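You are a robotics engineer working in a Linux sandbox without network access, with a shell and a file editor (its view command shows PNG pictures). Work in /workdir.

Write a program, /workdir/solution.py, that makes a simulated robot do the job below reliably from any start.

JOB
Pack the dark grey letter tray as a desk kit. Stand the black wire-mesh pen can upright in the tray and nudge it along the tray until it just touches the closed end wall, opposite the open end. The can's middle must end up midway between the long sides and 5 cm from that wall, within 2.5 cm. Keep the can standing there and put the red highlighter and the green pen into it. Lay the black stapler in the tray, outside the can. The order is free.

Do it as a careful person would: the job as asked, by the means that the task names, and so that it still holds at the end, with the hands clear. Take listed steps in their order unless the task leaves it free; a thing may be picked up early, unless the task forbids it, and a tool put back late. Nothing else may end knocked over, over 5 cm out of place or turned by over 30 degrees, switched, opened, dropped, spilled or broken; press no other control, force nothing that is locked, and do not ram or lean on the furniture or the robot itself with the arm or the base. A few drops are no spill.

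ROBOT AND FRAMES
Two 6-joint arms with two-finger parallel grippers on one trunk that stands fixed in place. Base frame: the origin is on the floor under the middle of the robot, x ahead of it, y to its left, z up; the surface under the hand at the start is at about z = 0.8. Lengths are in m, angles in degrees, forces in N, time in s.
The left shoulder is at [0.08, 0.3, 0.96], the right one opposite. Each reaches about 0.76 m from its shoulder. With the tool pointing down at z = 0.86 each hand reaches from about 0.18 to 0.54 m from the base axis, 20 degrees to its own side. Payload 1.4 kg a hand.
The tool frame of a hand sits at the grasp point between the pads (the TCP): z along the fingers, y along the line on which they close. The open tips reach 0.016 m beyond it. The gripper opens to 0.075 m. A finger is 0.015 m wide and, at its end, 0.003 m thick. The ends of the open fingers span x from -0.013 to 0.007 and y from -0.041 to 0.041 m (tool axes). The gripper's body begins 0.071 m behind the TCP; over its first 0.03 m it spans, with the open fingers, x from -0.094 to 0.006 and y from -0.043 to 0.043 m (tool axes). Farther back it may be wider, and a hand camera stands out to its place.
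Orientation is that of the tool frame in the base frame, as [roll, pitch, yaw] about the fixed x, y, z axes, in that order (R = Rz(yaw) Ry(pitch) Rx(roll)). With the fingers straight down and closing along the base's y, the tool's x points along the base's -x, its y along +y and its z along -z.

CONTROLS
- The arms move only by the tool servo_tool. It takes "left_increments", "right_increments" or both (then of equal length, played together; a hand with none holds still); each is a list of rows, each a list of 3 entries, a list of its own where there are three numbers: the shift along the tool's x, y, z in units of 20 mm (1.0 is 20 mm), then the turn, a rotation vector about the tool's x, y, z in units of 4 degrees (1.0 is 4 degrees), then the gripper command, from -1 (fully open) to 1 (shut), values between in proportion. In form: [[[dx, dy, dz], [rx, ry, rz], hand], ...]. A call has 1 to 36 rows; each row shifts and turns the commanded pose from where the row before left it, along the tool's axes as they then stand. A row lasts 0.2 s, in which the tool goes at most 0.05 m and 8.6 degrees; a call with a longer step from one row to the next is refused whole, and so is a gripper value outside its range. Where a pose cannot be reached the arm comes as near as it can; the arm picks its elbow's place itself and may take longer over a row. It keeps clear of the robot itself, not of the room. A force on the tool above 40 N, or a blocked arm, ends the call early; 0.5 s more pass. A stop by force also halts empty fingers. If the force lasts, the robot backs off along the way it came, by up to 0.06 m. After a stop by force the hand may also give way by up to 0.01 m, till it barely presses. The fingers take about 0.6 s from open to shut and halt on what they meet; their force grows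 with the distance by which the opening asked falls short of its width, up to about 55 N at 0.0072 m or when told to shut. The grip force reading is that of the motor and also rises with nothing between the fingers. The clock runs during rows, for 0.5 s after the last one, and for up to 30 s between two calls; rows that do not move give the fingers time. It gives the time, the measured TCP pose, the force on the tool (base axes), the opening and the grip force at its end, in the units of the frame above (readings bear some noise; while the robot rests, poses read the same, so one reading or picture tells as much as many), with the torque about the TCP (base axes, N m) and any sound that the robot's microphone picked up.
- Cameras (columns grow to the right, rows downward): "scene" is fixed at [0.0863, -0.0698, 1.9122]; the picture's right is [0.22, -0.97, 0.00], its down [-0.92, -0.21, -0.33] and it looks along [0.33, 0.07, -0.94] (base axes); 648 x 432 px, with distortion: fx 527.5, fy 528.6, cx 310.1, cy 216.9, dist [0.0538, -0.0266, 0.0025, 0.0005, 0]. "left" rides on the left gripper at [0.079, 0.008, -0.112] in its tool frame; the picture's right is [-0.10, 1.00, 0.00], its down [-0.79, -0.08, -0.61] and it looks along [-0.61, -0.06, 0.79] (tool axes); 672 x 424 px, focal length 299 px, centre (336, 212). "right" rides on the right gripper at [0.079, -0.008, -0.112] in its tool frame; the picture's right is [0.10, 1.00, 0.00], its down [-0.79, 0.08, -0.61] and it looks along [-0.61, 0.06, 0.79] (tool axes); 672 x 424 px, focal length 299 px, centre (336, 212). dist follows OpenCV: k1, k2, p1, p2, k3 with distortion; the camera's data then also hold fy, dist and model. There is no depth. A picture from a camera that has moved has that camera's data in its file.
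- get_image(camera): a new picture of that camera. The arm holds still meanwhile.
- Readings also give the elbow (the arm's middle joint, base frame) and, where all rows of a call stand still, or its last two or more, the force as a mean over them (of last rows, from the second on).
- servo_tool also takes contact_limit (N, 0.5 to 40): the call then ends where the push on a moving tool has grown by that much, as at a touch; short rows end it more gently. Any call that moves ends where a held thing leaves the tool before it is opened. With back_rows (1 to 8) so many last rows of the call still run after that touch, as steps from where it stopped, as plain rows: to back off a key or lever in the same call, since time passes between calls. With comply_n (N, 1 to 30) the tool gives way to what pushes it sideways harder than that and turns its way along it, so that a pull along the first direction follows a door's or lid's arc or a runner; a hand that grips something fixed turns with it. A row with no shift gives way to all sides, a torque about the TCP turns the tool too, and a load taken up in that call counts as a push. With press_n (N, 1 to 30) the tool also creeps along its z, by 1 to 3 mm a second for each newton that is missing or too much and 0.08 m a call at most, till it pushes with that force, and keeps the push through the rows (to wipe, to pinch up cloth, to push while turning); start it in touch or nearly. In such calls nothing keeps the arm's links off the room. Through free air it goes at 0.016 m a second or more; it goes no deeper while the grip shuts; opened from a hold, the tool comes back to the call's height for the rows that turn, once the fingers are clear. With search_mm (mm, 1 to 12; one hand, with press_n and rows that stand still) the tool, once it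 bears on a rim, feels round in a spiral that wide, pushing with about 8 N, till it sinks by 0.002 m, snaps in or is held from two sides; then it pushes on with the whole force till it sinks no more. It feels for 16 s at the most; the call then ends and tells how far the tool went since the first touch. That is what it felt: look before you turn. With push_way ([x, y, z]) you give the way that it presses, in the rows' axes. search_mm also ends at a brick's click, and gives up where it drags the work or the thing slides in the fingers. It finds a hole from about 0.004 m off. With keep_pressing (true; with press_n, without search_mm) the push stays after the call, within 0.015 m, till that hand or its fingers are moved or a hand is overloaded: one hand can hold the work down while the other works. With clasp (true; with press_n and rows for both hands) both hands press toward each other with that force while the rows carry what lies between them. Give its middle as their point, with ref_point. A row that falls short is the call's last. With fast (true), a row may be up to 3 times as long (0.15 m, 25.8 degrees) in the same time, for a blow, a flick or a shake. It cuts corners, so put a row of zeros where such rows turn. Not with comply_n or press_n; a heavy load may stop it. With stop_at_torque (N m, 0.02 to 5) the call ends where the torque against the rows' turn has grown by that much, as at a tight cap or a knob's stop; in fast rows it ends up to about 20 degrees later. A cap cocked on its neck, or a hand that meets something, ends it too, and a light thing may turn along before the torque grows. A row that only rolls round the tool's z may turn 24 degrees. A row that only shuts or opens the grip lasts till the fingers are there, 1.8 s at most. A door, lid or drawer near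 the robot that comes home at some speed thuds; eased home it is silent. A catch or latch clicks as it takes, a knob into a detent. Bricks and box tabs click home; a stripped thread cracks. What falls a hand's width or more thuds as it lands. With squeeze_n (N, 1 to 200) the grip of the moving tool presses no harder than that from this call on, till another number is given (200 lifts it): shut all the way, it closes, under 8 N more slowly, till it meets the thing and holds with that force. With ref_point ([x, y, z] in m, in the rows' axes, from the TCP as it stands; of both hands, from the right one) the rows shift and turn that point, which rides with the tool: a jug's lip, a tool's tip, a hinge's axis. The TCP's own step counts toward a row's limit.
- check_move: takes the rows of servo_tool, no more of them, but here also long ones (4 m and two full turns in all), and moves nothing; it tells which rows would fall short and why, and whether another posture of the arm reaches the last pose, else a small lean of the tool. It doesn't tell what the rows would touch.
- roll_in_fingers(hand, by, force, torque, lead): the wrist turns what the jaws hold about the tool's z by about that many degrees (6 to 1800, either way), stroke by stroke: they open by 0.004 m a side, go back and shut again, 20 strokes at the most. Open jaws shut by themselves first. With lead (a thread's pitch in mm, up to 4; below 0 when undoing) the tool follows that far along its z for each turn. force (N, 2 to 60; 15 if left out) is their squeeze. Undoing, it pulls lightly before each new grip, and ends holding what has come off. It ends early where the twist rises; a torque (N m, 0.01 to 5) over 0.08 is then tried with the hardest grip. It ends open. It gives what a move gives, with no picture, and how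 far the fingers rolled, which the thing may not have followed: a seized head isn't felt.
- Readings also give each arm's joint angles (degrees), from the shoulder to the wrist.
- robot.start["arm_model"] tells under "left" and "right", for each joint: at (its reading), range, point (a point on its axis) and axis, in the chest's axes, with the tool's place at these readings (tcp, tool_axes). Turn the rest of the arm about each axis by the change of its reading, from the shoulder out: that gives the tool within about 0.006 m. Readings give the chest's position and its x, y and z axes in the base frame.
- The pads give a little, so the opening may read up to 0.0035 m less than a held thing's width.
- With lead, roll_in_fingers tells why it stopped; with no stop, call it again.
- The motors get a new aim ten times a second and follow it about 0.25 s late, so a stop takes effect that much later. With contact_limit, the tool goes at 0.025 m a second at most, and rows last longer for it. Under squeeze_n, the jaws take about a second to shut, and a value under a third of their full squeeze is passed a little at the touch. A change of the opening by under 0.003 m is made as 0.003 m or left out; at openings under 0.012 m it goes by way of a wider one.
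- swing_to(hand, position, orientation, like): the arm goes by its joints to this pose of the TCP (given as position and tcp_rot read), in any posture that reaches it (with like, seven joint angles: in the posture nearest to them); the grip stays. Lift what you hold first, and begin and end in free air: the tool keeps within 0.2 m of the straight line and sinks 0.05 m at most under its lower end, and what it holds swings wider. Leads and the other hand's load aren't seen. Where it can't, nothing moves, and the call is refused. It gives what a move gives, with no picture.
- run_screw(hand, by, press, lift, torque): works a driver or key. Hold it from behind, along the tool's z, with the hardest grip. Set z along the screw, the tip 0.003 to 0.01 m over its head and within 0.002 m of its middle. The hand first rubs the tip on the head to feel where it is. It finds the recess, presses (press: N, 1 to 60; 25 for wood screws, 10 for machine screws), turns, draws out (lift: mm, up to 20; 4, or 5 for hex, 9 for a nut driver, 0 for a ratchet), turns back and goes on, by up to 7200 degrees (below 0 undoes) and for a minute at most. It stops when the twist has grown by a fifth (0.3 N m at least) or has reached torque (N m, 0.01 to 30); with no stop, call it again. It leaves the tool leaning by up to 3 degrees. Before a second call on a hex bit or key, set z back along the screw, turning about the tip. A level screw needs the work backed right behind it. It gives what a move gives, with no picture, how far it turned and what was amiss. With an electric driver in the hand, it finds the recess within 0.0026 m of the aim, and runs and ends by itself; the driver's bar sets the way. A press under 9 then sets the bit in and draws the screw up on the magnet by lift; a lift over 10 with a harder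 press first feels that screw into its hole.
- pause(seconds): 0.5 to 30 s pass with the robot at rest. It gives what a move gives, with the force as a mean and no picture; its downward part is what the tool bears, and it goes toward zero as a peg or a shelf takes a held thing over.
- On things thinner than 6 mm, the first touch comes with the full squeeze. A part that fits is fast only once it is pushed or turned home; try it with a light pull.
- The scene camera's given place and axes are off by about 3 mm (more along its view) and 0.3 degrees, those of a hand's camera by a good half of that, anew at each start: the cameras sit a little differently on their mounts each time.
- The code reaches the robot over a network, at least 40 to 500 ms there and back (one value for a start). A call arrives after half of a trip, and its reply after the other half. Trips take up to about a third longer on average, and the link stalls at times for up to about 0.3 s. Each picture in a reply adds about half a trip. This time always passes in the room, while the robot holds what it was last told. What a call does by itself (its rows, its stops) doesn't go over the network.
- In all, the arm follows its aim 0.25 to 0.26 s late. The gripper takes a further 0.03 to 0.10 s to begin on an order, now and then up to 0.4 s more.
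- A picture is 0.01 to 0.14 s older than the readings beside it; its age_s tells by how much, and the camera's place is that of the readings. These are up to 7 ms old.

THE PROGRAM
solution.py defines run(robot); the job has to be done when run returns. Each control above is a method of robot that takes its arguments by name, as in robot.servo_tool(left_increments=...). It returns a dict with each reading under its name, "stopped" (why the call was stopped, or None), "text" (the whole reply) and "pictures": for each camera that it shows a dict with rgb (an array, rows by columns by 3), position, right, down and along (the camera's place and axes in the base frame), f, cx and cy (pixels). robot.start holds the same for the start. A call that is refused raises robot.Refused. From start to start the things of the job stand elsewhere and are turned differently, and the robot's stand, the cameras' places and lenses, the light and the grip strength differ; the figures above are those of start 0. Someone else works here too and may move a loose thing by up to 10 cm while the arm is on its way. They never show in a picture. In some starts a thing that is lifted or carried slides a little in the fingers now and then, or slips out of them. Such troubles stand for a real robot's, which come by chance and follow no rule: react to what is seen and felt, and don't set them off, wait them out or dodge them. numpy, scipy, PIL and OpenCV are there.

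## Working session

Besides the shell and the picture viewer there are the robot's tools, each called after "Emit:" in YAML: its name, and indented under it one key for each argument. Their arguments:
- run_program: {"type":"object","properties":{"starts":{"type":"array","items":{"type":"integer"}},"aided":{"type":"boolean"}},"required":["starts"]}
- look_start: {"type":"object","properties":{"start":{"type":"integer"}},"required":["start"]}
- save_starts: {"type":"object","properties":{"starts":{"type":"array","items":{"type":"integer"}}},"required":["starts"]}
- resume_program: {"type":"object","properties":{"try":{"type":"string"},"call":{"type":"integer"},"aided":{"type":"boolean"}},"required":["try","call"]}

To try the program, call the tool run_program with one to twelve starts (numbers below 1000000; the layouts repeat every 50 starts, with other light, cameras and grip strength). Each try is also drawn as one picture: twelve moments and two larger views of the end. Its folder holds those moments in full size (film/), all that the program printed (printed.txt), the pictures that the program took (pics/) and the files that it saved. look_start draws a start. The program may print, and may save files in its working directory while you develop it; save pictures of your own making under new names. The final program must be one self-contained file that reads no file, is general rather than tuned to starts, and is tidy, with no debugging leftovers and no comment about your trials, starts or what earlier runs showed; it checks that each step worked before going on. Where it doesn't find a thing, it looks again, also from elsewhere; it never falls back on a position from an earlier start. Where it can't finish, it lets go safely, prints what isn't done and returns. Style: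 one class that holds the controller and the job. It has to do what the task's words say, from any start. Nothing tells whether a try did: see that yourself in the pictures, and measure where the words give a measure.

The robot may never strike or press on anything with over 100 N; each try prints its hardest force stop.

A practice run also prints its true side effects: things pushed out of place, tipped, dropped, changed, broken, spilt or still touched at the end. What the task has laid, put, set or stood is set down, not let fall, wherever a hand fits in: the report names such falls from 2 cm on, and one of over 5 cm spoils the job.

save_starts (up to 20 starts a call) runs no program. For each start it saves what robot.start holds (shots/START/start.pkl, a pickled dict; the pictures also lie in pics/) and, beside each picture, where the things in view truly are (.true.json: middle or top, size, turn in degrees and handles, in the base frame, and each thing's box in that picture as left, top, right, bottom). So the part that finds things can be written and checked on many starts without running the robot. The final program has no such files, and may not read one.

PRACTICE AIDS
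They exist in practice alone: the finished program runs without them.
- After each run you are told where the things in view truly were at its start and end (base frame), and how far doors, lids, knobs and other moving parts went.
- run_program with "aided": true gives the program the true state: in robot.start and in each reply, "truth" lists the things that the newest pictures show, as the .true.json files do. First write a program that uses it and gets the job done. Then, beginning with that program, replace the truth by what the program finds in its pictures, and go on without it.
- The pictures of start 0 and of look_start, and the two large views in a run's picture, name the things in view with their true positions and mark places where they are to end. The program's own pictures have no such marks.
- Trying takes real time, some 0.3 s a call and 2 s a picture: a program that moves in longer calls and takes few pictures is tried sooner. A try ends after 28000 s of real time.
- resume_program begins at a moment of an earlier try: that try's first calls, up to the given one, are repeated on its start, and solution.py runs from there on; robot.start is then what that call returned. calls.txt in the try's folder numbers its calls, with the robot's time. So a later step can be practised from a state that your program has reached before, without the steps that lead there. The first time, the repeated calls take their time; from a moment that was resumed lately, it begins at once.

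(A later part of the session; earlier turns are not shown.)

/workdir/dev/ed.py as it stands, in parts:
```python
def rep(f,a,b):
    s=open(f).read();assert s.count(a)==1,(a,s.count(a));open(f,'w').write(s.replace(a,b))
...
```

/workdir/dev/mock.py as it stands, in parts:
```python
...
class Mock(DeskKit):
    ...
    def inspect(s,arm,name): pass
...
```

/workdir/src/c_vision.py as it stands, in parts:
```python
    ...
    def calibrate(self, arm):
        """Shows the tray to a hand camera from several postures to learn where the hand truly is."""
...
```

```bash
cd /workdir && cat src/c_vision.py
```

```text
    # ------------------------------------------------------------------ pictures

    @staticmethod
    def make_outlines():
        """Each thing's outline as probes: a cross-section, the edge's direction, the thickness behind it, a colour."""
        def rod(first, last, count, radius, colour):
            return [(circle(radius, x, 8)[:, [2, 0, 1]] + [0, 0, radius], [way, 0, 0], radius, colour)
                    for x in np.linspace(first, last, count) for way in (-1, 1)]

        def end(x, way, radius, colour, weight):
            return [(circle(0.7 * radius, x, 8)[:, [2, 0, 1]] + [0, 0, radius], [0, way, 0], 0.02, colour)] * weight

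        length, width = TRAY_OUTSIDE - 0.001
        walls = ([(x, side * width, -side, 0) for side in (-1, 1) for x in np.linspace(-0.15, 0.15, 12)]
                 + [(length, y, 0, 1) for y in np.linspace(-0.105, 0.105, 10)] + [(-length, y, 0, -1) for y in (-0.108, 0.108)])
        tray = [([[x, y, TRAY_HEIGHT], point], [a, b, 0], 0.05, DARK) for x, y, a, b in walls
                for point in ([x, y, TRAY_HEIGHT], [x - 0.006 * b, y + 0.006 * a, 0])]
        tray += [([[0.006 - length, y, 0], [0.005 - length, y, 0.02]], [0, -1, 0], 0.05, DARK) for y in np.linspace(-0.075, 0.075, 18)]
        can = []
        for x, y, _ in circle(1, 0, 24):
            rim = [[r * x, r * y, z] for r in (0.037, CAN_RADIUS) for z in (0.092, CAN_HEIGHT)]
            base = [[r * x, r * y, z] for r in (-CAN_RADIUS, CAN_RADIUS) for z in (0, 0.007)]
            can += [(rim, [-y, x, 0], 0.002, DARK), (rim, [y, -x, 0], 0.002, DARK), (base, [-y, x, 0], 0.02, DARK)]
        stapler = [([[x, side * y, z] for side in (-1, 1) for y, z in ((0.019, 0.002), (0.018, 0.043 - 0.08 * x), (0.009, 0.051 - 0.08 * x))],
                    [way, 0, 0], 0.019, DARK) for x in np.linspace(-0.06, 0.06, 10) for way in (-1, 1)]
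        stapler += [([[way * x, y, z] for x, z in ((0.075, 0.004), (0.073, 0.03), (0.066, 0.048 - 0.005 * way))] * 2,
                     [0, way, 0], 0.03, DARK) for way in (-1, 1) for y in (-0.008, -0.003, 0.003, 0.008)]
        highlighter = (rod(-0.048, 0.056, 12, 0.008, RED) + end(-0.053, -1, 0.008, RED, 3) + end(0.061, 1, 0.008, RED, 3)
                       + end(0.009, 1, 0.008, RED, 1) + end(0.013, -1, 0.008, RED, 1))
        pen = (rod(-0.055, 0.016, 10, 0.005, GREEN) + rod(0.029, 0.05, 4, 0.005, DARK)
               + end(-0.06, -1, 0.005, GREEN, 3) + end(0.022, 1, 0.005, GREEN, 3))
        probes = dict(tray=tray, can=can, stapler=stapler, highlighter=highlighter, pen=pen)
        return {name: Record(**dict(zip(('points', 'along', 'depth', 'colour'), map(np.array, zip(*rows)))))
                for name, rows in probes.items()}

    def white(self, camera):
        """The colour that the pale table top has in a camera."""
        rgb = self.robot.start['pictures'][camera]['rgb'].reshape(-1, 3).astype(np.float32)
        pale = rgb[np.ptp(rgb, axis=1) <= 0.2 * rgb.mean(1)]
        return np.median(pale[pale.mean(1) >= np.percentile(pale.mean(1), 60)], 0)

    def look(self, arm=None):
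        """A view from the scene camera or from a hand: its true pose, three colour maps and what the robot hides."""
        camera = arm.name if arm else 'scene'
        picture = self.robot.get_image(camera=camera)['pictures'][camera]
        rgb, focal, centre = picture['rgb'].astype(np.float32), picture['f'], (picture['cx'], picture['cy'])
        if 'dist' in picture:
            lens, ideal = [np.array([[focal, 0, centre[0]], [0, fy, centre[1]], [0, 0, 1]]) for fy in (picture.get('fy', focal), focal)]
            maps = cv2.initUndistortRectifyMap(lens, np.array(picture['dist'], float), None, ideal, rgb.shape[1::-1], cv2.CV_32FC1)
            rgb = cv2.remap(rgb, *maps, cv2.INTER_CUBIC, borderMode=cv2.BORDER_REPLICATE).clip(0, 255)
        rgb = cv2.GaussianBlur(rgb, (0, 0), 0.6) / self.white(camera)
        red, green, blue = np.moveaxis(rgb + 0.03, 2, 0)
        given = shift(picture['position'])
        given[:3, :3] = np.transpose([picture['right'], picture['down'], picture['along']])
        view = Record(focal=focal, centre=np.array(centre), given=given, blurred={}, maps=np.array([
            np.minimum(rgb.mean(2), 0.8) + 0.03, np.minimum(np.maximum(green, blue) / red, 0.95),
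            np.minimum(np.maximum(red, blue) / green, 0.97) ** 2], np.float32))
        if arm:
            view.angles, view.mounted = self.measure(arm) - arm.offset, inv(self.read_tool(arm)) @ given
            view.pose = self.camera_pose(arm, view, arm.offset, arm.mount)
        else:
            view.pose = self.scene_error @ given
        view.hidden = self.robot_mask(view)
        return view

    def camera_pose(self, arm, view, offset, mount):
        return self.forward(arm, view.angles + offset) @ view.mounted @ shift(mount)

    @staticmethod
    def project(view, points, camera=None):
        """Pixels of points; those behind the camera land far outside the picture."""
        points = np.asarray(points, float)
        local = apply(inv(view.pose if camera is None else camera), points.reshape(-1, 3)).reshape(points.shape)
        return local[..., :2] / np.maximum(local[..., 2:], 1e-3) * view.focal + view.centre

    def paint(self, view, mask, centres, radius):
        """Marks the hull of some balls in a mask."""
        around = circle(radius, 0, 8) @ view.pose[:3, :3].T
        centres = centres[apply(inv(view.pose), centres)[:, 2] > 0.02]
        if len(centres):
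            pixels = self.project(view, centres[:, None] + around).reshape(-1, 2)
            cv2.fillConvexPoly(mask, cv2.convexHull(pixels.clip(-9000, 9000).astype(np.int32)), 1)

    def robot_mask(self, view):
        mask = np.zeros(view.maps.shape[1:], np.uint8)
        for arm in self.arms:
            angles = self.measure(arm)
            tool = self.forward(arm, angles)
            own = norm(spot(view.pose) - spot(tool)) < 0.16
            parts = self.arm_parts(arm, angles)[:1 if own else None]
            fingers = apply(tool, self.finger_points(self.reading[arm.name + '_opening'], 8))
            for centres, radius in parts + [(finger, 0) for finger in np.split(fingers, 2)]:
                self.paint(view, mask, centres, radius + (0.004 if own else 0.012))
            if arm.load:
                centres, radius = self.balls(arm.load.name)
                self.paint(view, mask, apply(tool @ inv(arm.load.grasp), centres), radius + 0.006)
        return mask

    # ------------------------------------------------------------------ finding things

    @staticmethod
    def trace(view, outline, frames):
        """For things at the frames: each probe's pixel, its outward normal, its depth and which of its points is outermost."""
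        local = (inv(view.pose) @ frames).astype(np.float32)
        points = apply(local, outline.points.reshape(-1, 3).astype(np.float32)).reshape((-1,) + outline.points.shape)
        depth = np.maximum(points[..., 2], 0.01)
        x, y = points[..., 0] / depth, points[..., 1] / depth
        along = outline.along.astype(np.float32) @ np.swapaxes(local[:, :3, :3], 1, 2)
        normal = np.stack([y[..., 0] * along[..., 2] - along[..., 1], along[..., 0] - x[..., 0] * along[..., 2]], -1)
        normal /= norm(normal, axis=-1, keepdims=True) + 1e-6
        outermost = (x * normal[..., :1] + y * normal[..., 1:]).argmax(-1)[..., None]
        pixels = np.concatenate([np.take_along_axis(axis, outermost, -1) for axis in (x, y)], -1)
        return pixels * view.focal + view.centre, normal, depth[..., 0], outermost[..., 0]

    @staticmethod
    def sample(view, pixels, colour, blur=0):
        """Map values at pixels; not a number where the robot hides them or the picture ends."""
        if blur not in view.blurred:
            maps = np.array([cv2.GaussianBlur(layer, (0, 0), blur) if blur else layer for layer in view.maps])
            maps[:, view.hidden > 0] = maps[:, 0] = maps[:, -1] = np.nan
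            view.blurred[blur] = maps.reshape(-1, maps.shape[2])
        rows = view.maps.shape[1]
        x, y = pixels[..., 0].clip(-9, 9000), pixels[..., 1].clip(0, rows - 1) + colour * rows
        return cv2.remap(view.blurred[blur], x.astype(np.float32), y.astype(np.float32), cv2.INTER_LINEAR, borderValue=np.nan)

    def match(self, view, name, frames, gap):
        """How well the thing's outline fits at each frame (0 to 1), looking `gap` pixels to both sides, and the share seen."""
        outline = self.outlines[name]
        pixels, normal, depth, _ = self.trace(view, outline, frames)
        blur = round(gap / 3, 1) if gap > 2 else 0
        inward = np.minimum(gap, outline.depth * view.focal / depth)[..., None]
        outer = self.sample(view, pixels + gap * normal, outline.colour, blur)
        inner = self.sample(view, pixels - inward * normal, outline.colour, blur)
        contrast = np.clip(1.5 * (outer - inner) / np.maximum(outer, inner), -0.3, 1)
        seen = np.isfinite(contrast)
        return np.where(seen, contrast, 0.2).mean(1), seen.mean(1)

    def climb(self, score, spread, gaps, count=120, rounds=5):
        """Maximises score(changes, gap) over changes of about `spread`, from coarse gaps to fine ones."""
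        best, scatter = np.zeros(len(spread)), np.diag(np.square(spread))
        for gap in np.repeat(gaps, rounds):
            tries = self.random.multivariate_normal(best, scatter, count, method='eigh')
            tries[0] = best
            elite = tries[np.argsort(-score(tries, gap))[:count // 6]]
            scatter = 0.3 * scatter + 0.7 * (elite - best).T @ (elite - best) / len(elite)
            best = np.average(elite, 0, np.arange(len(elite), 0, -1))
        return best

    def refine(self, view, name, frame, reach, turn, pull=0.002):
        """The best fit within about `reach` and `turn` of a frame: its frame, its score and the share seen."""
        scale = view.focal / norm(spot(frame) - spot(view.pose))
        fine = max(1.5, 0.0015 * scale)
        spread = np.array([reach, reach, 1e-6, turn if name != 'can' else 1e-6])

        def score(changes, gap):
            return self.match(view, name, frame @ pose(*changes.T), gap)[0] - pull * ((changes / spread) ** 2).sum(1)

        frame = frame @ pose(*self.climb(score, spread, np.geomspace(max(fine, 0.9 * reach * scale), fine, 3)))
        (fit,), (seen,) = self.match(view, name, frame[None], fine)
        return Record(frame=frame, score=(fit - 0.2 * (1 - seen)) / max(seen, 0.01), fit=fit, seen=seen)

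    def search(self, view, name, low=(0.18, -0.5), high=(0.95, 0.55)):
        """Fits of the thing anywhere between two corners on the table, the best first."""
        look = LOOKS[name]
        cells = np.stack(np.meshgrid(*[np.arange(a, b, look.step) for a, b in zip(low, high)], [TABLE], indexing='ij'), -1)[:, :, 0]
        value = self.sample(view, self.project(view, cells + [0, 0, look.height]), look.colour)
        kernel = cv2.getStructuringElement(cv2.MORPH_ELLIPSE, (2 * int(look.core / look.step) + 1,) * 2)
        likely = cv2.erode((~(value > look.level)).astype(np.uint8), kernel) & np.isfinite(value)
        if not likely.any():
            return []
        index, yaw = grid(np.arange(np.count_nonzero(likely)), np.arange(0., 360, look.turn))
        frames = pose(*cells[likely > 0][index].T, yaw)
        gap = max(2, 0.9 * look.step * view.focal / norm(spot(frames).mean(0) - spot(view.pose)))
        score = np.concatenate([self.match(view, name, part, gap)[0] for part in np.array_split(frames, len(frames) // 2000 + 1)])
        fits = []
        for _ in range(5):
            best = frames[score.argmax()]
            fits.append(self.refine(view, name, best, look.step, look.turn / 2, 0))
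            score[(norm(spot(frames) - spot(best), axis=1) < 0.03) & (frames[:, :3, 0] @ best[:3, 0] > 0.8)] = -1
        return sorted(fits, key=lambda fit: -fit.fit)

    def map_clutter(self, view):
        """Notes how far each table cell is from anything dark or coloured that is not one of the job's things."""
        ours = np.zeros_like(view.hidden)
        for name, frame in self.things.items():
            corners = np.stack(grid([-1, 1], [-1, 1], [0, 1]), -1) * [*TRAY_OUTSIDE, TRAY_HEIGHT]
            centres, radius = (corners, 0) if name == 'tray' else self.balls(name)
            self.paint(view, ours, apply(frame, centres), radius + 0.012)
        cells = np.stack(np.meshgrid(np.arange(120) / 100, np.arange(-70, 70) / 100, [TABLE + 0.01], indexing='ij'), -1)[:, :, 0]
        pixels = self.project(view, cells)
        dark, red, green = [self.sample(view, pixels, colour) for colour in (DARK, RED, GREEN)]
        other = ~((dark > 0.5) & (red > 0.8) & (green > 0.75)) & (cells[..., 0] > self.front - 0.03)
        other &= cv2.remap(ours, *np.moveaxis(pixels, -1, 0).astype(np.float32), cv2.INTER_NEAREST) == 0
        other = cv2.morphologyEx(other.astype(np.uint8), cv2.MORPH_OPEN, np.ones((2, 2), np.uint8))
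        self.clutter = cv2.distanceTransform(1 - other, cv2.DIST_L2, 5) / 100

    def from_clutter(self, points):
        """The level distance of points from the clutter."""
        cell = np.clip(np.round(points[..., :2] * 100).astype(int) + [0, 70], 0, np.subtract(self.clutter.shape, 1))
        return self.clutter[cell[..., 0], cell[..., 1]] - 0.005

    # ------------------------------------------------------------------ hand cameras

    def viewpoints(self, arm, points, margin=0.04):
        """Free postures whose hand camera shows the points above the fingers: angles, share shown and distance."""
        middle = np.mean(points, 0)
        toward = bearing(middle - arm.root)
        angles = self.random.uniform([toward - 25, -10, 35, -30, -40, -70], [toward + 25, 70, 140, 80, 40, 70], (30000, 6))
        tools = self.forward(arm, angles)
        start = self.robot.start
        picture = start['pictures'][arm.name]
        camera = shift(picture['position'])
        camera[:3, :3] = np.transpose([picture['right'], picture['down'], picture['along']])
        cameras = tools @ inv(pose(*start[arm.name + '_position'], *start[arm.name + '_tcp_rot'][::-1])) @ camera
        local = apply(inv(cameras), points)
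        x, y = np.moveaxis(local[..., :2] / np.maximum(local[..., 2:], 1e-3), -1, 0)
        shown = ((np.abs(x) < 1) & (y > -0.64) & ((y < -0.18) | (np.abs(x) < 0.16) & (y < 0.15))).mean(1)
        good = np.flatnonzero((shown > 0.6 * shown.max()) & (spot(tools)[:, 2] > TABLE + 0.13) & (spot(tools)[:, 2] < TABLE + 0.33)
                              & (tools[:, 2, 2] < -0.2) & (self.leeway(arm, angles) > 5))
        good = good[np.argsort(-shown[good])[:600]]
        good = good[self.clearance(arm, angles[good], FULL_OPENING) > margin]
        if not len(good) or not shown.max():
            raise RuntimeError('the %s hand has no place to look from' % arm.name)
        return angles[good], shown[good], norm(spot(cameras[good]) - middle, axis=1)

    def sight_tray(self, arm):
        """Measures the tray's edges in the hand camera and keeps them for the calibration."""
        view, tray, outline = self.look(arm), self.things['tray'], self.outlines['tray']
        spread = OFFSET_SPREAD * (0.5 if any(sighting.arm is arm for sighting in self.sightings) else 1)

        def seen_at(changes):
            return view.pose @ inv(self.camera_pose(arm, view, arm.offset + changes, arm.mount)) @ tray

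        def score(changes, gap):
            return self.match(view, 'tray', seen_at(changes), gap)[0] - 0.003 * ((changes / spread) ** 2).sum(1)

        frames = seen_at(np.array([self.climb(score, spread, (16, 8, 4, 2), 240, 6) for _ in range(3)]))
        fits, seen = self.match(view, 'tray', frames, 2.5)
        if fits.max() < 0.2 + 0.2 * seen[fits.argmax()] or seen[fits.argmax()] < 0.4:
            return False
        pixels, normal, _, outermost = [part[0] for part in self.trace(view, outline, frames[[fits.argmax()]])]
        steps = np.arange(-5, 5.1, 0.5)
        profile = self.sample(view, pixels[:, None] + steps[:, None] * normal[:, None], DARK)
        rise = profile[:, 4:] - profile[:, :-4]
        good = np.isfinite(rise).all(1) & (np.nan_to_num(rise).max(1) > 0.15)
        weight = np.maximum(rise[good] - 0.6 * rise[good].max(1, keepdims=True), 0)
        edges = (pixels * normal).sum(1)[good] + weight @ steps[2:-2] / weight.sum(1)
        points = apply(inv(self.scene_error) @ tray, outline.points[np.arange(len(good)), outermost][good])
        self.sightings.append(Record(arm=arm, view=view, points=points, normal=normal[good], edges=edges))
        return True

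    def solve_calibration(self):
        """Fits the joints' offsets, the cameras' mounts and the scene camera's error to all sightings of the tray."""
        pivot = shift(self.sightings[0].points.mean(0))
        spread = np.r_[np.tile(np.r_[OFFSET_SPREAD, 0.0017, 0.0017, 0.003], 2), 0.005, 0.005, 0.4]

        def unpack(scaled):
            values = scaled * spread
            return values[:9], values[9:18], pivot @ pose(values[18], values[19], 0, values[20]) @ inv(pivot)

        def misses(scaled, tolerance):
            *per_arm, scene = unpack(scaled)
            rows = [scaled]
            for sighting in self.sightings:
                values = per_arm[sighting.arm is self.arms[1]]
                camera = self.camera_pose(sighting.arm, sighting.view, values[:6], values[6:])
                miss = (self.project(sighting.view, apply(scene, sighting.points), camera) * sighting.normal).sum(1) - sighting.edges
                rows.append(miss / (1 + (miss / tolerance) ** 2) ** 0.35 / 1.5)
            return np.concatenate(rows)

        scaled = np.zeros(len(spread))
        for tolerance in (20, 1):
            scaled = least_squares(misses, scaled, args=(tolerance,), max_nfev=20).x
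        *per_arm, scene = unpack(scaled)
        for arm, values in zip(self.arms, per_arm):
            arm.angles = arm.angles + values[:6] - arm.offset
            arm.offset, arm.mount = values[:6], values[6:]
        self.things = {name: scene @ inv(self.scene_error) @ frame for name, frame in self.things.items()}
        self.scene_error = scene

    def calibrate(self, arm):
        """Shows the tray to a hand camera from several postures to learn where the hand truly is."""
        arm.width = FULL_OPENING
        angles, shown, distance = self.viewpoints(arm, apply(self.things['tray'], self.outlines['tray'].points[::3, 1]))
        used, good = [], 0
        while good < 3 and len(used) < 6:
            novelty = np.min([norm((angles - before) * [2, 1, 1, 1, 1, 0.5], axis=1) for before in used], 0) if used else 0
            used.append(angles[np.argmax(shown - distance + np.minimum(novelty, 70) / 100)])
            self.travel(arm, used[-1])
            if self.sight_tray(arm):
                good += 1
                self.solve_calibration()
        arm.calibrated = good > 0

    def inspect(self, arm, name):
        """Corrects a thing's place by the hand camera, just before taking it."""
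        view, frame = self.look(arm), self.things[name]
        fit = self.refine(view, name, frame, 0.007, 3)
        if fit.score < LOOKS[name].sure or fit.seen < 0.25:
            raise RuntimeError('the %s is not where it was' % name)
        self.things[name] = fit.frame
```

```bash
cd /workdir && cat src/d_job.py src/e_tail.py
```

```text
    # ------------------------------------------------------------------ grasps and places

    def grasps(self, name):
        """Tool poses in the thing's frame, what each costs, and its cost if the thing is only set down again."""
        tip = DOWN @ pose(z=-FINGERTIP)
        if name == 'can':
            tilt, side = grid(np.arange(0, 73, 4.), [-1, 1])
            depth = np.interp(tilt, [0, 25, 45, 65, 72], [0.022, 0.025, 0.025, 0.018, 0.014])
            ahead = np.interp(tilt, [0, 25, 45, 65, 72], [-0.01, 0, 0.013, 0.024, 0.027])
            cost = ((tilt - 25) / 35) ** 2
            return pose(ahead, side * 0.037, CAN_HEIGHT - depth, pitch=-tilt) @ tip, cost
        length, width, _ = SIZES[name]
        if name == 'stapler':
            heading, along, lean = grid([0, 180], [-0.012, 0, 0.015, 0.03], [-20, -10, 0, 10, 20, 30, 38, 44, 49, 53, 57])
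            height = np.interp(lean, [30, 53], [0.026, 0.034])
            cost = ((along - 0.004) / 0.03) ** 2 + (lean / 55) ** 2
            return pose(yaw=heading) @ pose(along, 0, height, pitch=-lean) @ tip, cost
        heading, along, lean, aside = grid([0, 180], [length / 2 - 0.018, 0], [-24, -16, -8, 0, 12, 24, 36, 46], [-14, -7, 0, 7, 14])
        sine = np.abs(np.sin(np.radians([aside, lean])))
        depth = width / 2 - (width / 2 + 0.003) * sine[0] - 0.005 * sine[1]
        cost = (aside / (500 * width + 6)) ** 2 + (lean / 50) ** 2
        return pose(z=width / 2, yaw=heading, roll=aside) @ pose(along, 0, -depth, pitch=-lean) @ tip, cost

    def spun(self, arm, frames, turns):
        """Upright can frames at the same places, turned so that the hand comes from the arm's side, plus `turns`."""
        return shift(spot(frames)) @ pose(yaw=bearing(spot(frames) - arm.root) + turns)

    def rate_stands(self, arm, name, frames, grasps, width, held):
        """Cost [grasp, frame] of taking or setting down a thing that stands at the frames, and the tool poses."""
        turns = np.arange(-48, 49, 12.)[:, None, None] if name == 'can' else np.zeros((1, 1, 1))
        tools = (self.spun(arm, frames, turns) if name == 'can' else frames[None, None]) @ grasps[:, None]
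        cost = self.rate(arm, tools, width, ('table', 'floor', name), name if held else None, grasps[:, None],
                         (0, 0, HANDLING[name].lift))
        best = cost.argmin(0)[None]
        return np.take_along_axis(cost, best, 0)[0], np.take_along_axis(tools, best[..., None, None], 0)[0]

    def rate_insertions(self, arm, name, grasps, count):
        """Cost [grasp, try] of holding a pen in the can with its tip on the bottom, the tool poses and the ways out."""
        length, width, _ = SIZES[name]
        can = spot(self.things['can'])
        ends = apply(inv(grasps), [[-length / 2, 0, width / 2], [length / 2, 0, width / 2]])
        tip = ends[np.arange(len(ends)), ends[..., 0].argmax(1)]
        down = (2 * tip - ends.sum(1)) / length
        upright = pose(pitch=-np.degrees(np.arctan2(down[:, 0], down[:, 2]))) @ DOWN @ shift(-(tip - 0.045 * down))
        turn, pitch, roll = np.random.default_rng(1).normal(0, [20, 10, 6], (min(count, 150), 3)).T
        middle = can + [0, 0, CAN_FLOOR + 0.049]
        tools = pose(*middle, bearing(can - arm.root) + turn, pitch, roll) @ upright[:, None]
        ways = -(tools[..., :3, :3] @ down[:, None, :, None])[..., 0]
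        cost = self.rate(arm, tools, HANDLING[name].release, ('pens', 'floor', 'table'), way=0.115 * ways)
        return cost + (np.degrees(np.arccos(ways[..., 2].clip(-1, 1))) / 18) ** 2, tools, 0.115 * ways

    def rate_goals(self, arm, name, grasps, count):
        """Cost [grasp, try] of bringing a thing to where the job wants it, the tool poses and the ways out."""
        if name in PENS:
            return self.rate_insertions(arm, name, grasps, count)
        if name == 'can':
            frames, extra = self.can_stands
        else:
            x, y, yaw, hover = np.random.default_rng(1).uniform([-0.13, -0.085, 0, -0.03], [0.13, 0.085, 360, 0.03], (10 * count, 4)).T
            hover = np.maximum(hover, 0)
            frames = pose(x, y, TRAY_FLOOR, yaw)
            centres, radius = self.balls(name)
            gap = self.distance(apply(self.things['tray'] @ frames, centres), ('table', 'floor', name)).min(1) - radius
            inside = (np.abs(apply(frames, centres)[..., :2]) < TRAY_INSIDE).all((1, 2))
            keep = inside & (gap > 0.008)
            frames, extra = (pose(z=hover) @ frames)[keep], (np.maximum(1 - gap / 0.04, 0) ** 2 + 200 * hover + (hover > 0))[keep]
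        cost, tools = self.rate_stands(arm, name, self.things['tray'] @ frames, grasps, HANDLING[name].release, True)
        return cost + extra, tools, np.broadcast_to([0, 0, HANDLING[name].lift], cost.shape + (3,))

    def free_stands(self, name, count):
        """Frames on bare table, among the job's things, where a thing can wait for a new grasp."""
        x, y, yaw = self.random.uniform([self.front, -0.25, 0], [0.62, 0.3, 360], (40 * count, 3)).T
        frames = pose(x, y, TABLE, yaw)
        centres, radius = self.balls(name)
        points = apply(frames, centres)
        gap = self.distance(points, ('table', name)).min(1) - radius
        good = (gap > 0.03) & (points[..., 0].min(1) > self.front) & (self.from_clutter(points).min(1) > radius + 0.03)
        reach = np.max([norm((spot(frames) - arm.root)[:, :2], axis=1) for arm in self.arms], 0)
        order = np.argsort(reach + self.random.uniform(0, 0.12, len(reach)))
        return frames[order[good[order]][:count]]

    def plan(self, name):
        """The arm to take a thing, its grasps with their further costs, and a place to wait if one move won't do."""
        grasps, own = self.grasps(name)
        handling = HANDLING[name]
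        if name == 'can':
            self.can_stands = self.rate_can_stands()
        takes = [own + self.rate_stands(arm, name, self.things[name][None], grasps, handling.opening, False)[0][:, 0]
                 for arm in self.arms]
        for count in (40, 600):
            goals = [self.rate_goals(arm, name, grasps, count)[0].min(1, initial=np.inf) for arm in self.arms]
            totals = [(take + goal).min() for take, goal in zip(takes, goals)]
            if min(totals) < 2 or name != 'stapler':
                break
        side = int(np.argmin(totals))
        cost, plan = totals[side], Record(arm=self.arms[side], grasps=grasps, further=own + goals[side], stand=None)
        if cost > 3:
            stands = self.free_stands(name, 30 if name == 'can' else 250)
            rates = [self.rate_stands(arm, name, stands, grasps, handling.opening, False)[0] for arm in self.arms]
            second = np.min([((own + goal)[:, None] + rate).min(0) for goal, rate in zip(goals, rates)], 0)
            for arm, take, rate in zip(self.arms, takes, rates):
                both = (take[:, None] + rate).min(0) + second + 1.5
                if both.min(initial=np.inf) < cost:
                    best = both.argmin()
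                    cost, plan = both[best], Record(arm=arm, grasps=grasps, further=own + rate[:, best], stand=stands[best])
        if cost > 1.5 * UNFIT:
            raise RuntimeError('found no way to move the ' + name)
        plan.cost = cost
        return plan

    # ------------------------------------------------------------------ steps

    def approach(self, arm, tool, way):
        """Goes to the free end of the way to a tool pose and returns the run of poses down to it."""
        run = self.way_out(arm, tool, way)[::-1]
        self.travel(arm, self.inverse(arm, run[0]))
        return run

    def descend(self, arm, run, press):
        """Follows a run down, steadies the hand on the way and ends `press` beyond its last pose."""
        self.slide(arm, run[:9])
        self.settle(arm)
        self.slide(arm, np.concatenate([run[9:], [pose(z=-press) @ run[-1]]]), 0.008)
        return spot(self.forward(arm, self.measure(arm)))[2] - spot(run[-1])[2]

    def pick(self, name, plan):
        """Looks at a thing from close by, takes it and lifts it."""
        arm, handling = plan.arm, HANDLING[name]
        arm.width = handling.opening
        for _ in range(4):
            cost, tools = self.rate_stands(arm, name, self.things[name][None], plan.grasps, arm.width, False)
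            cost = cost[:, 0] + plan.further + norm(self.inverse(arm, tools[:, 0]) - arm.angles, axis=1) / 150
            best = cost.argmin()
            if cost[best] > 1.5 * UNFIT:
                raise RuntimeError('the %s is out of reach now' % name)
            run = self.way_out(arm, tools[best, 0], [0, 0, handling.lift])[::-1]
            near = norm(spot(run[0]) - spot(self.forward(arm, arm.angles))) < 0.02
            self.travel(arm, self.inverse(arm, run[0]))
            if near:
                break
            self.inspect(arm, name)
        short = self.descend(arm, run, 0.003 if name in PENS else 0)
        if short > 0.009:
            raise RuntimeError('the fingers met something on the way to the ' + name)
        opening = self.jaws(arm, 0, squeeze_n=handling.squeeze)
        low, high = (0.0012, 0.02) if name == 'can' else (SIZES[name][1] - 0.006, SIZES[name][1] + 0.007)
        if not low < opening < high:
            self.jaws(arm, handling.opening)
            raise RuntimeError('the fingers missed the %s (opening %.4f)' % (name, opening))
        grasp = pose(z=short) @ plan.grasps[best]
        arm.load = Record(name=name, grasp=grasp, opening=opening, taken=run[-1])
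        self.withdraw(arm, [0, 0, handling.lift])
        self.check_load(arm)

    def check_load(self, arm):
        if self.reading[arm.name + '_opening'] < 0.3 * arm.load.opening:
            name, arm.load = arm.load.name, None
            raise RuntimeError('the %s slipped out of the fingers' % name)

    def release(self, arm, way):
        name = arm.load.name
        self.things[name] = self.forward(arm, self.measure(arm)) @ inv(arm.load.grasp)
        arm.load = None
        self.jaws(arm, HANDLING[name].release)
        self.withdraw(arm, way)

    def put(self, arm, stand):
        """Sets the load down at its goal, or on the given stand."""
        name, grasp = arm.load.name, arm.load.grasp[None]
        if stand is None:
            cost, tools, ways = self.rate_goals(arm, name, grasp, 1500)
        else:
            cost, tools = self.rate_stands(arm, name, stand[None], grasp, HANDLING[name].release, True)
            ways = np.array([[[0, 0, HANDLING[name].lift]]])
        if cost.min(initial=np.inf) > UNFIT:
            raise RuntimeError('found no way to set the %s down' % name)
        best = cost[0].argmin()
        run = self.approach(arm, tools[0, best], ways[0, best])
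        self.check_load(arm)
        inserting = stand is None and name in PENS
        if inserting:
            self.settle(arm)
        self.descend(arm, run, 0.002 if inserting else 0.004)
        self.release(arm, 0.6 * ways[0, best] if inserting else ways[0, best])

    def move(self, name):
        """Carries a thing to its goal, or to a place from where that can be done."""
        plan = self.plan(name)
        if not plan.arm.calibrated:
            self.calibrate(plan.arm)
        self.pick(name, plan)
        self.put(plan.arm, plan.stand)
        if plan.stand is None:
            self.packed.add(name)

    def rate_pushers(self, arm, frame, length, settings):
        """Costs and poses of hands behind the can, in a frame under the can with x along the push.

        Each row of `settings` holds tilt, swing, roll, opening and height of the tips. A good hand meets
        the can at two places, which keeps it on course, and meets it low and squarely.
        """
        tilt, swing, roll, width, height = settings.T
        heading = bearing(spot(frame) - arm.root) - bearing(frame[:3, 0]) - swing / 3
        tools = pose(0, 0, height, heading, -tilt, swing) @ DOWN @ pose(z=-FINGERTIP, yaw=roll)
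        cost = np.full(len(tools), np.inf)
        near = np.flatnonzero(self.leeway(arm, self.inverse(arm, frame @ pose(x=-0.035) @ tools)) > -3)
        ahead, aside, up = np.moveaxis(apply(tools[near], self.finger_points(width[near], 20)), -1, 0).astype(np.float32)

        def contact(lateral, top=CAN_HEIGHT):
            """Where along the push the can's middle is when the hand meets it, and how high they meet."""
            chord = CAN_RADIUS ** 2 - (aside - np.reshape(lateral, (-1, 1)).astype(np.float32)) ** 2
            middle = np.where((chord > 0) & (up < top), ahead + np.sqrt(np.abs(chord)), -1)
            return middle.max(1), up[np.arange(len(up)), middle.argmax(1)]

        laterals = np.arange(-0.032, 0.033, 0.002)
        curve = np.array([contact(lateral)[0] for lateral in laterals])
        guide = np.minimum(curve[:-8], curve[8:]) - curve[4:-4]
        lateral, guide = laterals[4:-4][guide.argmax(0)], guide.max(0)
        middle, level = contact(lateral)
        ramp = (contact(lateral, CAN_HEIGHT + 0.005)[0] - contact(lateral, CAN_HEIGHT - 0.005)[0]) / 0.01
        missed = np.maximum(contact(lateral - 0.008, CAN_HEIGHT - 0.005)[0], -0.1), np.maximum(contact(lateral + 0.008, CAN_HEIGHT - 0.005)[0], -0.1)
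        ramp = np.maximum(ramp, (middle - np.minimum(*missed)) / 0.005)
        good = (guide > 0.0006) & (guide < 0.006) & (ramp < 2.2) & (np.abs(middle) < 0.1)
        tools[near] = pose(-middle, -lateral) @ tools[near]
        near = near[good]
        cost[near] = (0.6 * ramp ** 2 + (level / 0.09) ** 2 + np.maximum(1 - guide / 0.0025, 0) ** 2)[good]
        cost[near] += self.rate(arm, frame @ pose(x=-RUN_UP) @ tools[near], width[near], ('can', 'pens', 'table')) / 2
        cost[near] += self.rate(arm, frame @ pose(x=length) @ tools[near], width[near], ('can', 'pens', 'table'))
        return cost, tools

    def plan_push(self, start, overshoot):
        """The best hand to push a can from `start` to the closed end: cost, arm, its first pose, opening and way."""
        end = apply(self.things['tray'], [[CAN_AT_WALL + overshoot, 0, TRAY_FLOOR]])[0]
        frame, length = pose(*start[:2], end[2], bearing(end - start)), norm((end - start)[:2])
        low, high = np.array([[0, -55, -112, 0.025, 0.03], [85, 55, 112, 0.06, CAN_HEIGHT - 0.008]])
        believed, self.things['can'] = self.things['can'], frame
        options = []
        for arm in self.arms:
            settings = self.random.uniform(low, high, (4000, 5))
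            for spread in (0.1, 0.05, 0.025, 0):
                cost, tools = self.rate_pushers(arm, frame, length, settings)
                best = np.argsort(cost)[:12]
                options.append(Record(cost=cost[best[0]], arm=arm, tool=frame @ tools[best[0]],
                                      width=settings[best[0], 3], way=frame[:3, 0], length=length))
                settings = np.clip(self.random.normal(np.tile(settings[best], (30, 1)), spread * (high - low)), low, high)
        self.things['can'] = believed
        return min(options, key=lambda option: option.cost)

    def rate_can_stands(self):
        """Places in the tray from which the can may be nudged home, and the cost of each nudge."""
        frames, costs = [], []
        for slant, length in ((0, 0.068), (0, 0.05), (30, 0.068), (-30, 0.068), (52, 0.072), (-52, 0.072)):
            frames.append(pose(CAN_AT_WALL, 0, TRAY_FLOOR, slant) @ pose(-length))
            push = self.plan_push(spot(self.things['tray'] @ frames[-1]), 0.004)
            costs.append(push.cost + (slant / 35) ** 2 + 0.5 * (length < 0.06))
        return np.array(frames), np.array(costs) - min(costs)

    def nudge(self):
        """Pushes the standing can along the tray until it meets the closed end."""
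        push = self.plan_push(spot(self.things['can']), 0.004 + 0.003 * min(self.nudges, 3))
        if push.cost > UNFIT:
            raise RuntimeError('found no way to nudge the can')
        if not push.arm.calibrated:
            return self.calibrate(push.arm)
        arm, arm.width = push.arm, push.width
        self.nudge_plan = push
        lift = [0, 0, TABLE + CAN_HEIGHT + 0.05 - spot(push.tool)[2]]
        run = self.approach(arm, shift(-RUN_UP * push.way) @ push.tool, lift)
        if self.descend(arm, run, 0) > 0.009:
            raise RuntimeError('the fingers met something beside the can')
        self.settle(arm)
        self.slide(arm, shift(np.outer(np.linspace(-RUN_UP, push.length, 20), push.way)) @ push.tool, 0.004)
        self.settle(arm)
        self.nudges += 1
        self.things['can'] = shift(push.length * push.way) @ self.things['can']
        self.withdraw(arm, -0.012 * push.way)
        self.withdraw(arm, lift)

    # ------------------------------------------------------------------ the job

    def in_tray(self, name):
        """Where a thing is in the tray's frame."""
        return spot(inv(self.things['tray']) @ self.things[name])

    def survey(self):
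        for arm in self.arms:
            self.park(arm)
        view = self.look()
        for name in LOOKS:
            fits = self.search(view, name)
            if not fits:
                raise RuntimeError('the %s was not found' % name)
            self.things[name] = fits[0].frame
        self.after_survey(view)

    def after_survey(self, view):
        if self.front is None:
            self.front = min(spot(self.things[name])[0] for name in SIZES)
            self.map_clutter(view)

    def next_step(self):
        """The first step that is still open, or None."""
        x, y, _ = self.in_tray('can')
        if abs(x) > TRAY_INSIDE[0] or abs(y) > TRAY_INSIDE[1]:
            return 'can'
        if not self.nudges or x < CAN_AT_WALL - 0.004 or abs(y) > 0.014:
            return 'nudge'
        return next((name for name in ('stapler',) + PENS if name not in self.packed), None)

    def recover(self):
        for arm in self.arms:
            if arm.load:
                self.release(arm, [0, 0, 0.08])

    def run(self):
        step = 'everything'
        for _ in range(14):
            try:
                self.survey()
                step = self.next_step()
                if step is None:
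                    print('The desk kit is packed.')
                    return
                if step == 'nudge':
                    self.nudge()
                else:
                    self.move(step)
            except RuntimeError as trouble:
                print('Trouble:', trouble)
                self.recover()
        print('Not done:', step)


def run(robot):
    DeskKit(robot).run()
```

```bash
cd /workdir && cat dev/debug.py dev/mock.py dev/build.sh dev/ed.py dev/tab.py dev/mont.py
```

```text
import pickle, traceback, time as _time
NAMES = {'can': 'pen pot', 'highlighter': 'highlighter', 'pen': 'pen', 'stapler': 'stapler'}
np.set_printoptions(suppress=True, linewidth=200, precision=3)
LOG = open('log.txt', 'w')


def say(*a):
    print(*a, file=LOG, flush=True)


class Tap:
    def __init__(s, robot):
        s.r, s.start, s.truth, s.calls, s.last, s.time = robot, robot.start, {}, 0, None, 0
        s.note(robot.start)

    def note(s, reply):
        s.last = reply
        s.time = reply.get('time', s.time)
        for t in reply.get('truth', []):
            s.truth[t['name']] = t
        return reply

    def __getattr__(s, name):
        def call(**k):
            s.calls += 1
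            return s.note(getattr(s.r, name)(**k))
        return call


class Debug(DeskKit):
    USE_TRUTH = True

    def __init__(s, robot):
        s.data = []
        DeskKit.__init__(s, Tap(robot))

    def true(s):
        T, out = s.robot.truth, {}
        t = T.get('letter tray') or T.get('top letter tray')
        if t:
            c = t.get('centre', t.get('top'))
            out['tray'] = pose(c[0], c[1], 0.8, t['yaw'] + 90)
        for n, k in NAMES.items():
            if k in T:
                out[n] = pose(*T[k]['centre'][:2], T[k]['foot_top_z'][0], T[k]['yaw'])
        return out

    def tell(s, name):
        t = s.robot.truth.get(NAMES.get(name, 'letter tray'))
        return t and {k: v for k, v in t.items() if k not in ('name', 'size')}

    def err(s, name, frame):
        T = s.true()
        if name not in T:
            return '?'
        return '%s %+.0f' % (((spot(frame) - spot(T[name])) * 1e3).round(), bearing((inv(T[name]) @ frame)[:3, 0]))

    def look(s, arm=None):
        view = DeskKit.look(s, arm)
        cam = arm.name if arm else 'scene'
        s.data.append(dict(cam=cam, call=s.robot.calls, pic=s.robot.last['pictures'][cam], truth=dict(s.robot.truth), reading={k: v for k, v in s.reading.items() if k not in ('pictures', 'truth', 'text')},
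                           things=dict(s.things), packed=set(s.packed), scene_error=s.scene_error, tag=traceback.extract_stack()[-2].name,
                           arms=[dict(offset=a.offset.copy(), mount=a.mount.copy(), load=a.load and dict(vars(a.load))) for a in s.arms]))
        return view

    def command(s, arm, rows, **k):
        try:
            DeskKit.command(s, arm, rows, **k)
        except RuntimeError:
            say('   STOP', s.reading['text'][:500].replace('\n', ' | '))
            raise
        m, w = s.forward(arm, s.measure(arm)), s.forward(arm, arm.angles)
        o = '   #%d t%.0f %s %s n%d at %s e%s a%.1f F%s w%.4f' % (s.robot.calls, s.robot.time, arm.name[0], '<'.join(f.name for f in traceback.extract_stack()[-2:-5:-1] if f.name not in ('follow', 'slide')), len(rows), spot(m), ((spot(m) - spot(w)) * 1e3).round(),
                                                  np.degrees(Rotation.from_matrix((inv(w) @ m)[:3, :3]).magnitude()), np.round(s.reading[arm.name + '_contact_force']), s.reading[arm.name + '_opening'])
        if arm.load and NAMES[arm.load.name] in s.robot.truth:
            n = arm.load.name
            t = s.robot.truth[NAMES[n]]
            c = apply(m @ inv(arm.load.grasp), [[0, 0, {'can': 0.049, 'stapler': 0.016, 'pen': 0.005, 'highlighter': 0.0085}[n]]])[0]
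            o += ' held-err %s tilt %s foot %s' % (((c - t['centre']) * 1e3).round(), t.get('tilt'), t['foot_top_z'][0])
        extra = s.reading['text'].split('time:')[0].strip()
        say(o, extra[:200] if extra not in ('', 'done') else '')

    def solve_calibration(s):
        DeskKit.solve_calibration(s)
        say(' calib', [(a.offset.round(1), (a.mount * 1e3).round(1)) for a in s.arms], 'tray', s.err('tray', s.things['tray']))

    def inspect(s, arm, name):
        before = s.things[name]
        try:
            DeskKit.inspect(s, arm, name)
        finally:
            say(' inspect', name, 'before', s.err(name, before), 'after', s.err(name, s.things[name]))

    def refine(s, view, name, frame, reach, turn, pull=0.002):
        fit = DeskKit.refine(s, view, name, frame, reach, turn, pull)
        if pull:
            say('  refine', name, '%.2f seen %.2f' % (fit.score, fit.seen), s.err(name, fit.frame))
        return fit

    def plan(s, name):
        p = DeskKit.plan(s, name)
        say('PLAN', name, p.arm.name, round(p.cost, 1), 'stand', None if p.stand is None else spot(p.stand))
        return p

    def nudge(s):
        say('NUDGE from', s.in_tray('can'))
        DeskKit.nudge(s)
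        p = getattr(s, 'nudge_plan', None)
        if p:
            say(' push', p.arm.name, round(p.cost, 1), 'w %.3f' % p.width, s.inverse(p.arm, p.tool).round(), spot(p.tool))

    def release(s, arm, way):
        n = arm.load.name
        say(' release', n, s.tell(n))
        DeskKit.release(s, arm, way)
        say(' released', n, s.tell(n))
        s.look(arm)

    def survey(s):
        if not s.USE_TRUTH:
            DeskKit.survey(s)
        else:
            for arm in s.arms:
                s.park(arm)
            view = s.look()
            T = s.true()
            for name in LOOKS:
                if name in PENS and name in s.packed:
                    continue
                fits = s.search(view, name)
                ok = fits and norm(spot(fits[0].frame) - spot(T[name])) < 0.016 and (name != 'tray' or fits[0].frame[:3, 0] @ T[name][:3, 0] > 0.9)
                say(' see', name, fits and ('%.2f' % fits[0].score, s.err(name, fits[0].frame)), '' if ok else 'WRONG')
                s.things[name] = pose(z=T[name][2, 3] - TABLE) @ fits[0].frame if ok else T[name]
            s.after_survey(view)
        T = s.true()
        say('SURVEY', {n: s.tell(n) for n in NAMES}, 'tray', s.tell('tray'), 'can in tray', spot(inv(T['tray']) @ T['can']) if 'can' in T and 'tray' in T else '')


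def run(robot):
    job = Debug(robot)
    try:
        job.run()
    except Exception:
        say(traceback.format_exc())
        print(traceback.format_exc()[-600:])
    finally:
        pickle.dump((job.data, {k: v for k, v in robot.start.items()}), open('data.pkl', 'wb'))
import sys,time,pickle;sys.path.insert(0,'dev')
from tab import truth,start
exec(''.join(open('src/'+f).read() for f in('a_head.py','b_motion.py','c_vision.py','d_job.py','e_tail.py')))
np.set_printoptions(suppress=True,linewidth=200,precision=3)
NAMES={'can':'pen pot','highlighter':'highlighter','pen':'pen','stapler':'stapler'}
def true_things(T):
    out={}
    t=T.get('top letter tray') or T.get('letter tray')
    if t: c=t.get('centre',t.get('top'));out['tray']=pose(c[0],c[1],0.8,t['yaw']+90)
    for n,k in NAMES.items():
        if k in T: c=T[k]['centre'];out[n]=pose(c[0],c[1],T[k]['foot_top_z'][0],T[k]['yaw'])
    return out
class Mock(DeskKit):
    def command(s,arm,rows,**k): s.rows+=len(rows);pass
    def measure(s,arm): return arm.angles.copy() if hasattr(arm,'angles') else DeskKit.measure(s,arm)
    def jaws(s,arm,w,**k): arm.width=w;return 0.006 if s.cur=='can' else SIZES[s.cur][1]
    def check_load(s,arm): pass
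    def inspect(s,arm,name): pass
    def follow(s,arm,path,pace=0.025):
        s.trace.append((arm.name,np.vstack([arm.angles,path]),arm.width));DeskKit.follow(s,arm,path,pace)
def job(i,things=None):
    st=start(i%40);s=Mock(Record(start=st,get_image=lambda camera:st));s.rows=0;s.trace=[];s.things=things or true_things(truth(i));o=f'{i:2d} '
    s.front=min(spot(s.things[n])[0] for n in SIZES)
    s.map_clutter(s.look())
    t0=time.time()
    try:
        for a in s.arms: s.park(a)
        for n in('can','nudge','stapler','highlighter','pen'):
            s.cur=n
            if n=='nudge':
                s.nudge();p=s.nudge_plan;o+=f'|nudge {p.arm.name[0]} {p.cost:.1f} w{p.width*1e3:.0f} h{p.tool[2,3]*1e3-804:.0f} t{np.degrees(np.arccos(-p.tool[2,2])):.0f} a{bearing(s.things["tray"][:3,:3].T@p.way):.0f} l{p.length*1e3:.0f}'
                s.things['can']=s.things['tray']@pose(CAN_AT_WALL,0,TRAY_FLOOR)
                for a in s.arms: s.park(a)
                continue
            o+='|'+n[:3]
            for k in range(4):
                p=s.plan(n);o+=f' {p.arm.name[0]}{p.cost:.1f}';s.pick(n,p);g=p.arm.load.grasp
                o+=f'({np.degrees(np.arccos(-g[2,2])):.0f})';s.put(p.arm,p.stand)
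                if p.stand is None: s.packed.add(n)
                s.park(p.arm)
                if p.stand is None: break
            else: o+=' LOOP'
    except RuntimeError as e: o+=' FAIL '+str(e)
    print(o,f'rows {s.rows} t {time.time()-t0:.0f}',flush=True)
    return s
if __name__=='__main__':
    for i in map(int,sys.argv[1:]): job(i)
#!/bin/sh
cd /workdir; cat src/a_head.py src/b_motion.py src/c_vision.py src/d_job.py src/e_tail.py > solution.py
[ "$1" = debug ] && cat dev/debug.py >> solution.py
python3 -c "import ast;ast.parse(open('solution.py').read())"; wc -l solution.py
def rep(f,a,b):
    s=open(f).read();assert s.count(a)==1,(a,s.count(a));open(f,'w').write(s.replace(a,b))
def cut(f,a,b,new):
    s=open(f).read();i=s.index(a);j=s.index(b,i) if b else len(s);open(f,'w').write(s[:i]+new+s[j:])
H='src/a_head.py';M='src/b_motion.py';V='src/c_vision.py';J='src/d_job.py';T='src/e_tail.py'
import json,pickle,numpy as np,glob
def truth(i):
    T={}
    for c in ('scene','left','right'):
        for t in json.load(open(f'/workdir/shots/{i}/pics/000_{c}.true.json'))['things']:
            T.setdefault(t['name'],t)
    return T
def start(i): return pickle.load(open(f'/workdir/shots/{i}/start.pkl','rb'))
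if __name__=='__main__':
  names=set()
  for i in range(40):
    T=truth(i); names|=set(T)
    s=start(i)
    o=f'{i:2d} '
    for n in ('top letter tray','pen pot','highlighter','pen','stapler','keyboard','tube rocker'):
        if n in T: t=T[n]; o+=f"{n[:4]} {t['centre'][0]:.3f},{t['centre'][1]:+.3f},{t['yaw']:+4.0f} | "
        else: o+=n[:4]+' ------------------ | '
    p=s['pictures']['scene']
    print(o,np.round(p['position'],2),p['f'],p['rgb'].shape[:2])
  print(names)
  for n in ('top letter tray','pen pot','highlighter','pen','stapler'):
    print(n,set((tuple(truth(i)[n]['size']),tuple(truth(i)[n]['foot_top_z'])) for i in range(40) if n in truth(i)))
import sys,cv2,numpy as np
def mont(files,out,cols=2,scale=1.0,labels=None):
    ims=[]
    for i,f in enumerate(files):
        im=cv2.imread(f) if isinstance(f,str) else f
        im=cv2.resize(im,None,fx=scale,fy=scale,interpolation=cv2.INTER_AREA if scale<1 else cv2.INTER_CUBIC)
        l=labels[i] if labels else (f[-34:] if isinstance(f,str) else str(i))
        cv2.putText(im,l,(4,14),0,0.45,(0,255,255),1)
        ims.append(im)
    h=max(i.shape[0] for i in ims);w=max(i.shape[1] for i in ims)
    rows=(len(ims)+cols-1)//cols
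    M=np.zeros((rows*h,cols*w,3),np.uint8)
    for k,i in enumerate(ims):
        M[k//cols*h:k//cols*h+i.shape[0],k%cols*w:k%cols*w+i.shape[1]]=i
    cv2.imwrite(out,M)
if __name__=='__main__':
    mont(sys.argv[4:],sys.argv[1],int(sys.argv[2]),float(sys.argv[3]))
```

```bash
cd /workdir && export OMP_NUM_THREADS=1 OPENBLAS_NUM_THREADS=1 && sed -i 's/s\.trace\.append/s.paths.append/; s/s\.trace=\[\]/s.paths=[]/' dev/mock.py && python3 - <<'E'
import sys;sys.path.insert(0,'dev')
from ed import *
rep('dev/mock.py',"    def inspect(s,arm,name): pass\n","    def inspect(s,arm,name): pass\n    def calibrate(s,arm): arm.calibrated=True\n")
rep('dev/mock.py',"    t0=time.time()\n","    t0=time.time()\n    for a in s.arms: a.calibrated=True\n")
E
(python3 dev/mock.py 0 4 6 & python3 dev/mock.py 9 25 32; wait)
```

```text
 9 |can r2.9(32) l2.3(64)|nudge l 2.1 w59 h95 t69 a50 l75|sta FAIL found no way to move the stapler rows 420 t 8
 0 |can r1.5(20) l0.0(24)|nudge l 0.5 w60 h78 t16 a0 l72|sta l0.2(20)|hig r2.6(0) l1.1(24)|pen l0.5(24) rows 993 t 18
25 |can l0.3(44)|nudge l 0.5 w56 h83 t42 a-0 l72|sta l5.6(20)|hig l2.8(12) l1.0(24)|pen l0.4(24) rows 852 t 14
32 |can l2.3(64)|nudge l 1.3 w54 h95 t52 a0 l54|sta l2.7(53)|hig r1.0(16)|pen l0.4(0) rows 714 t 10
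 4 |can r2.0(32) l0.4(48)|nudge l 1.4 w47 h90 t53 a-28 l71|sta l8.9(53)|hig r2.6(12) l1.0(24)|pen l0.2(8) rows 994 t 19
 6 |can r3.8(72)|nudge l 1.9 w46 h87 t58 a-28 l71|sta l10.1(49)|hig r2.7(24) l1.0(24)|pen r1.2(11) rows 899 t 14
```

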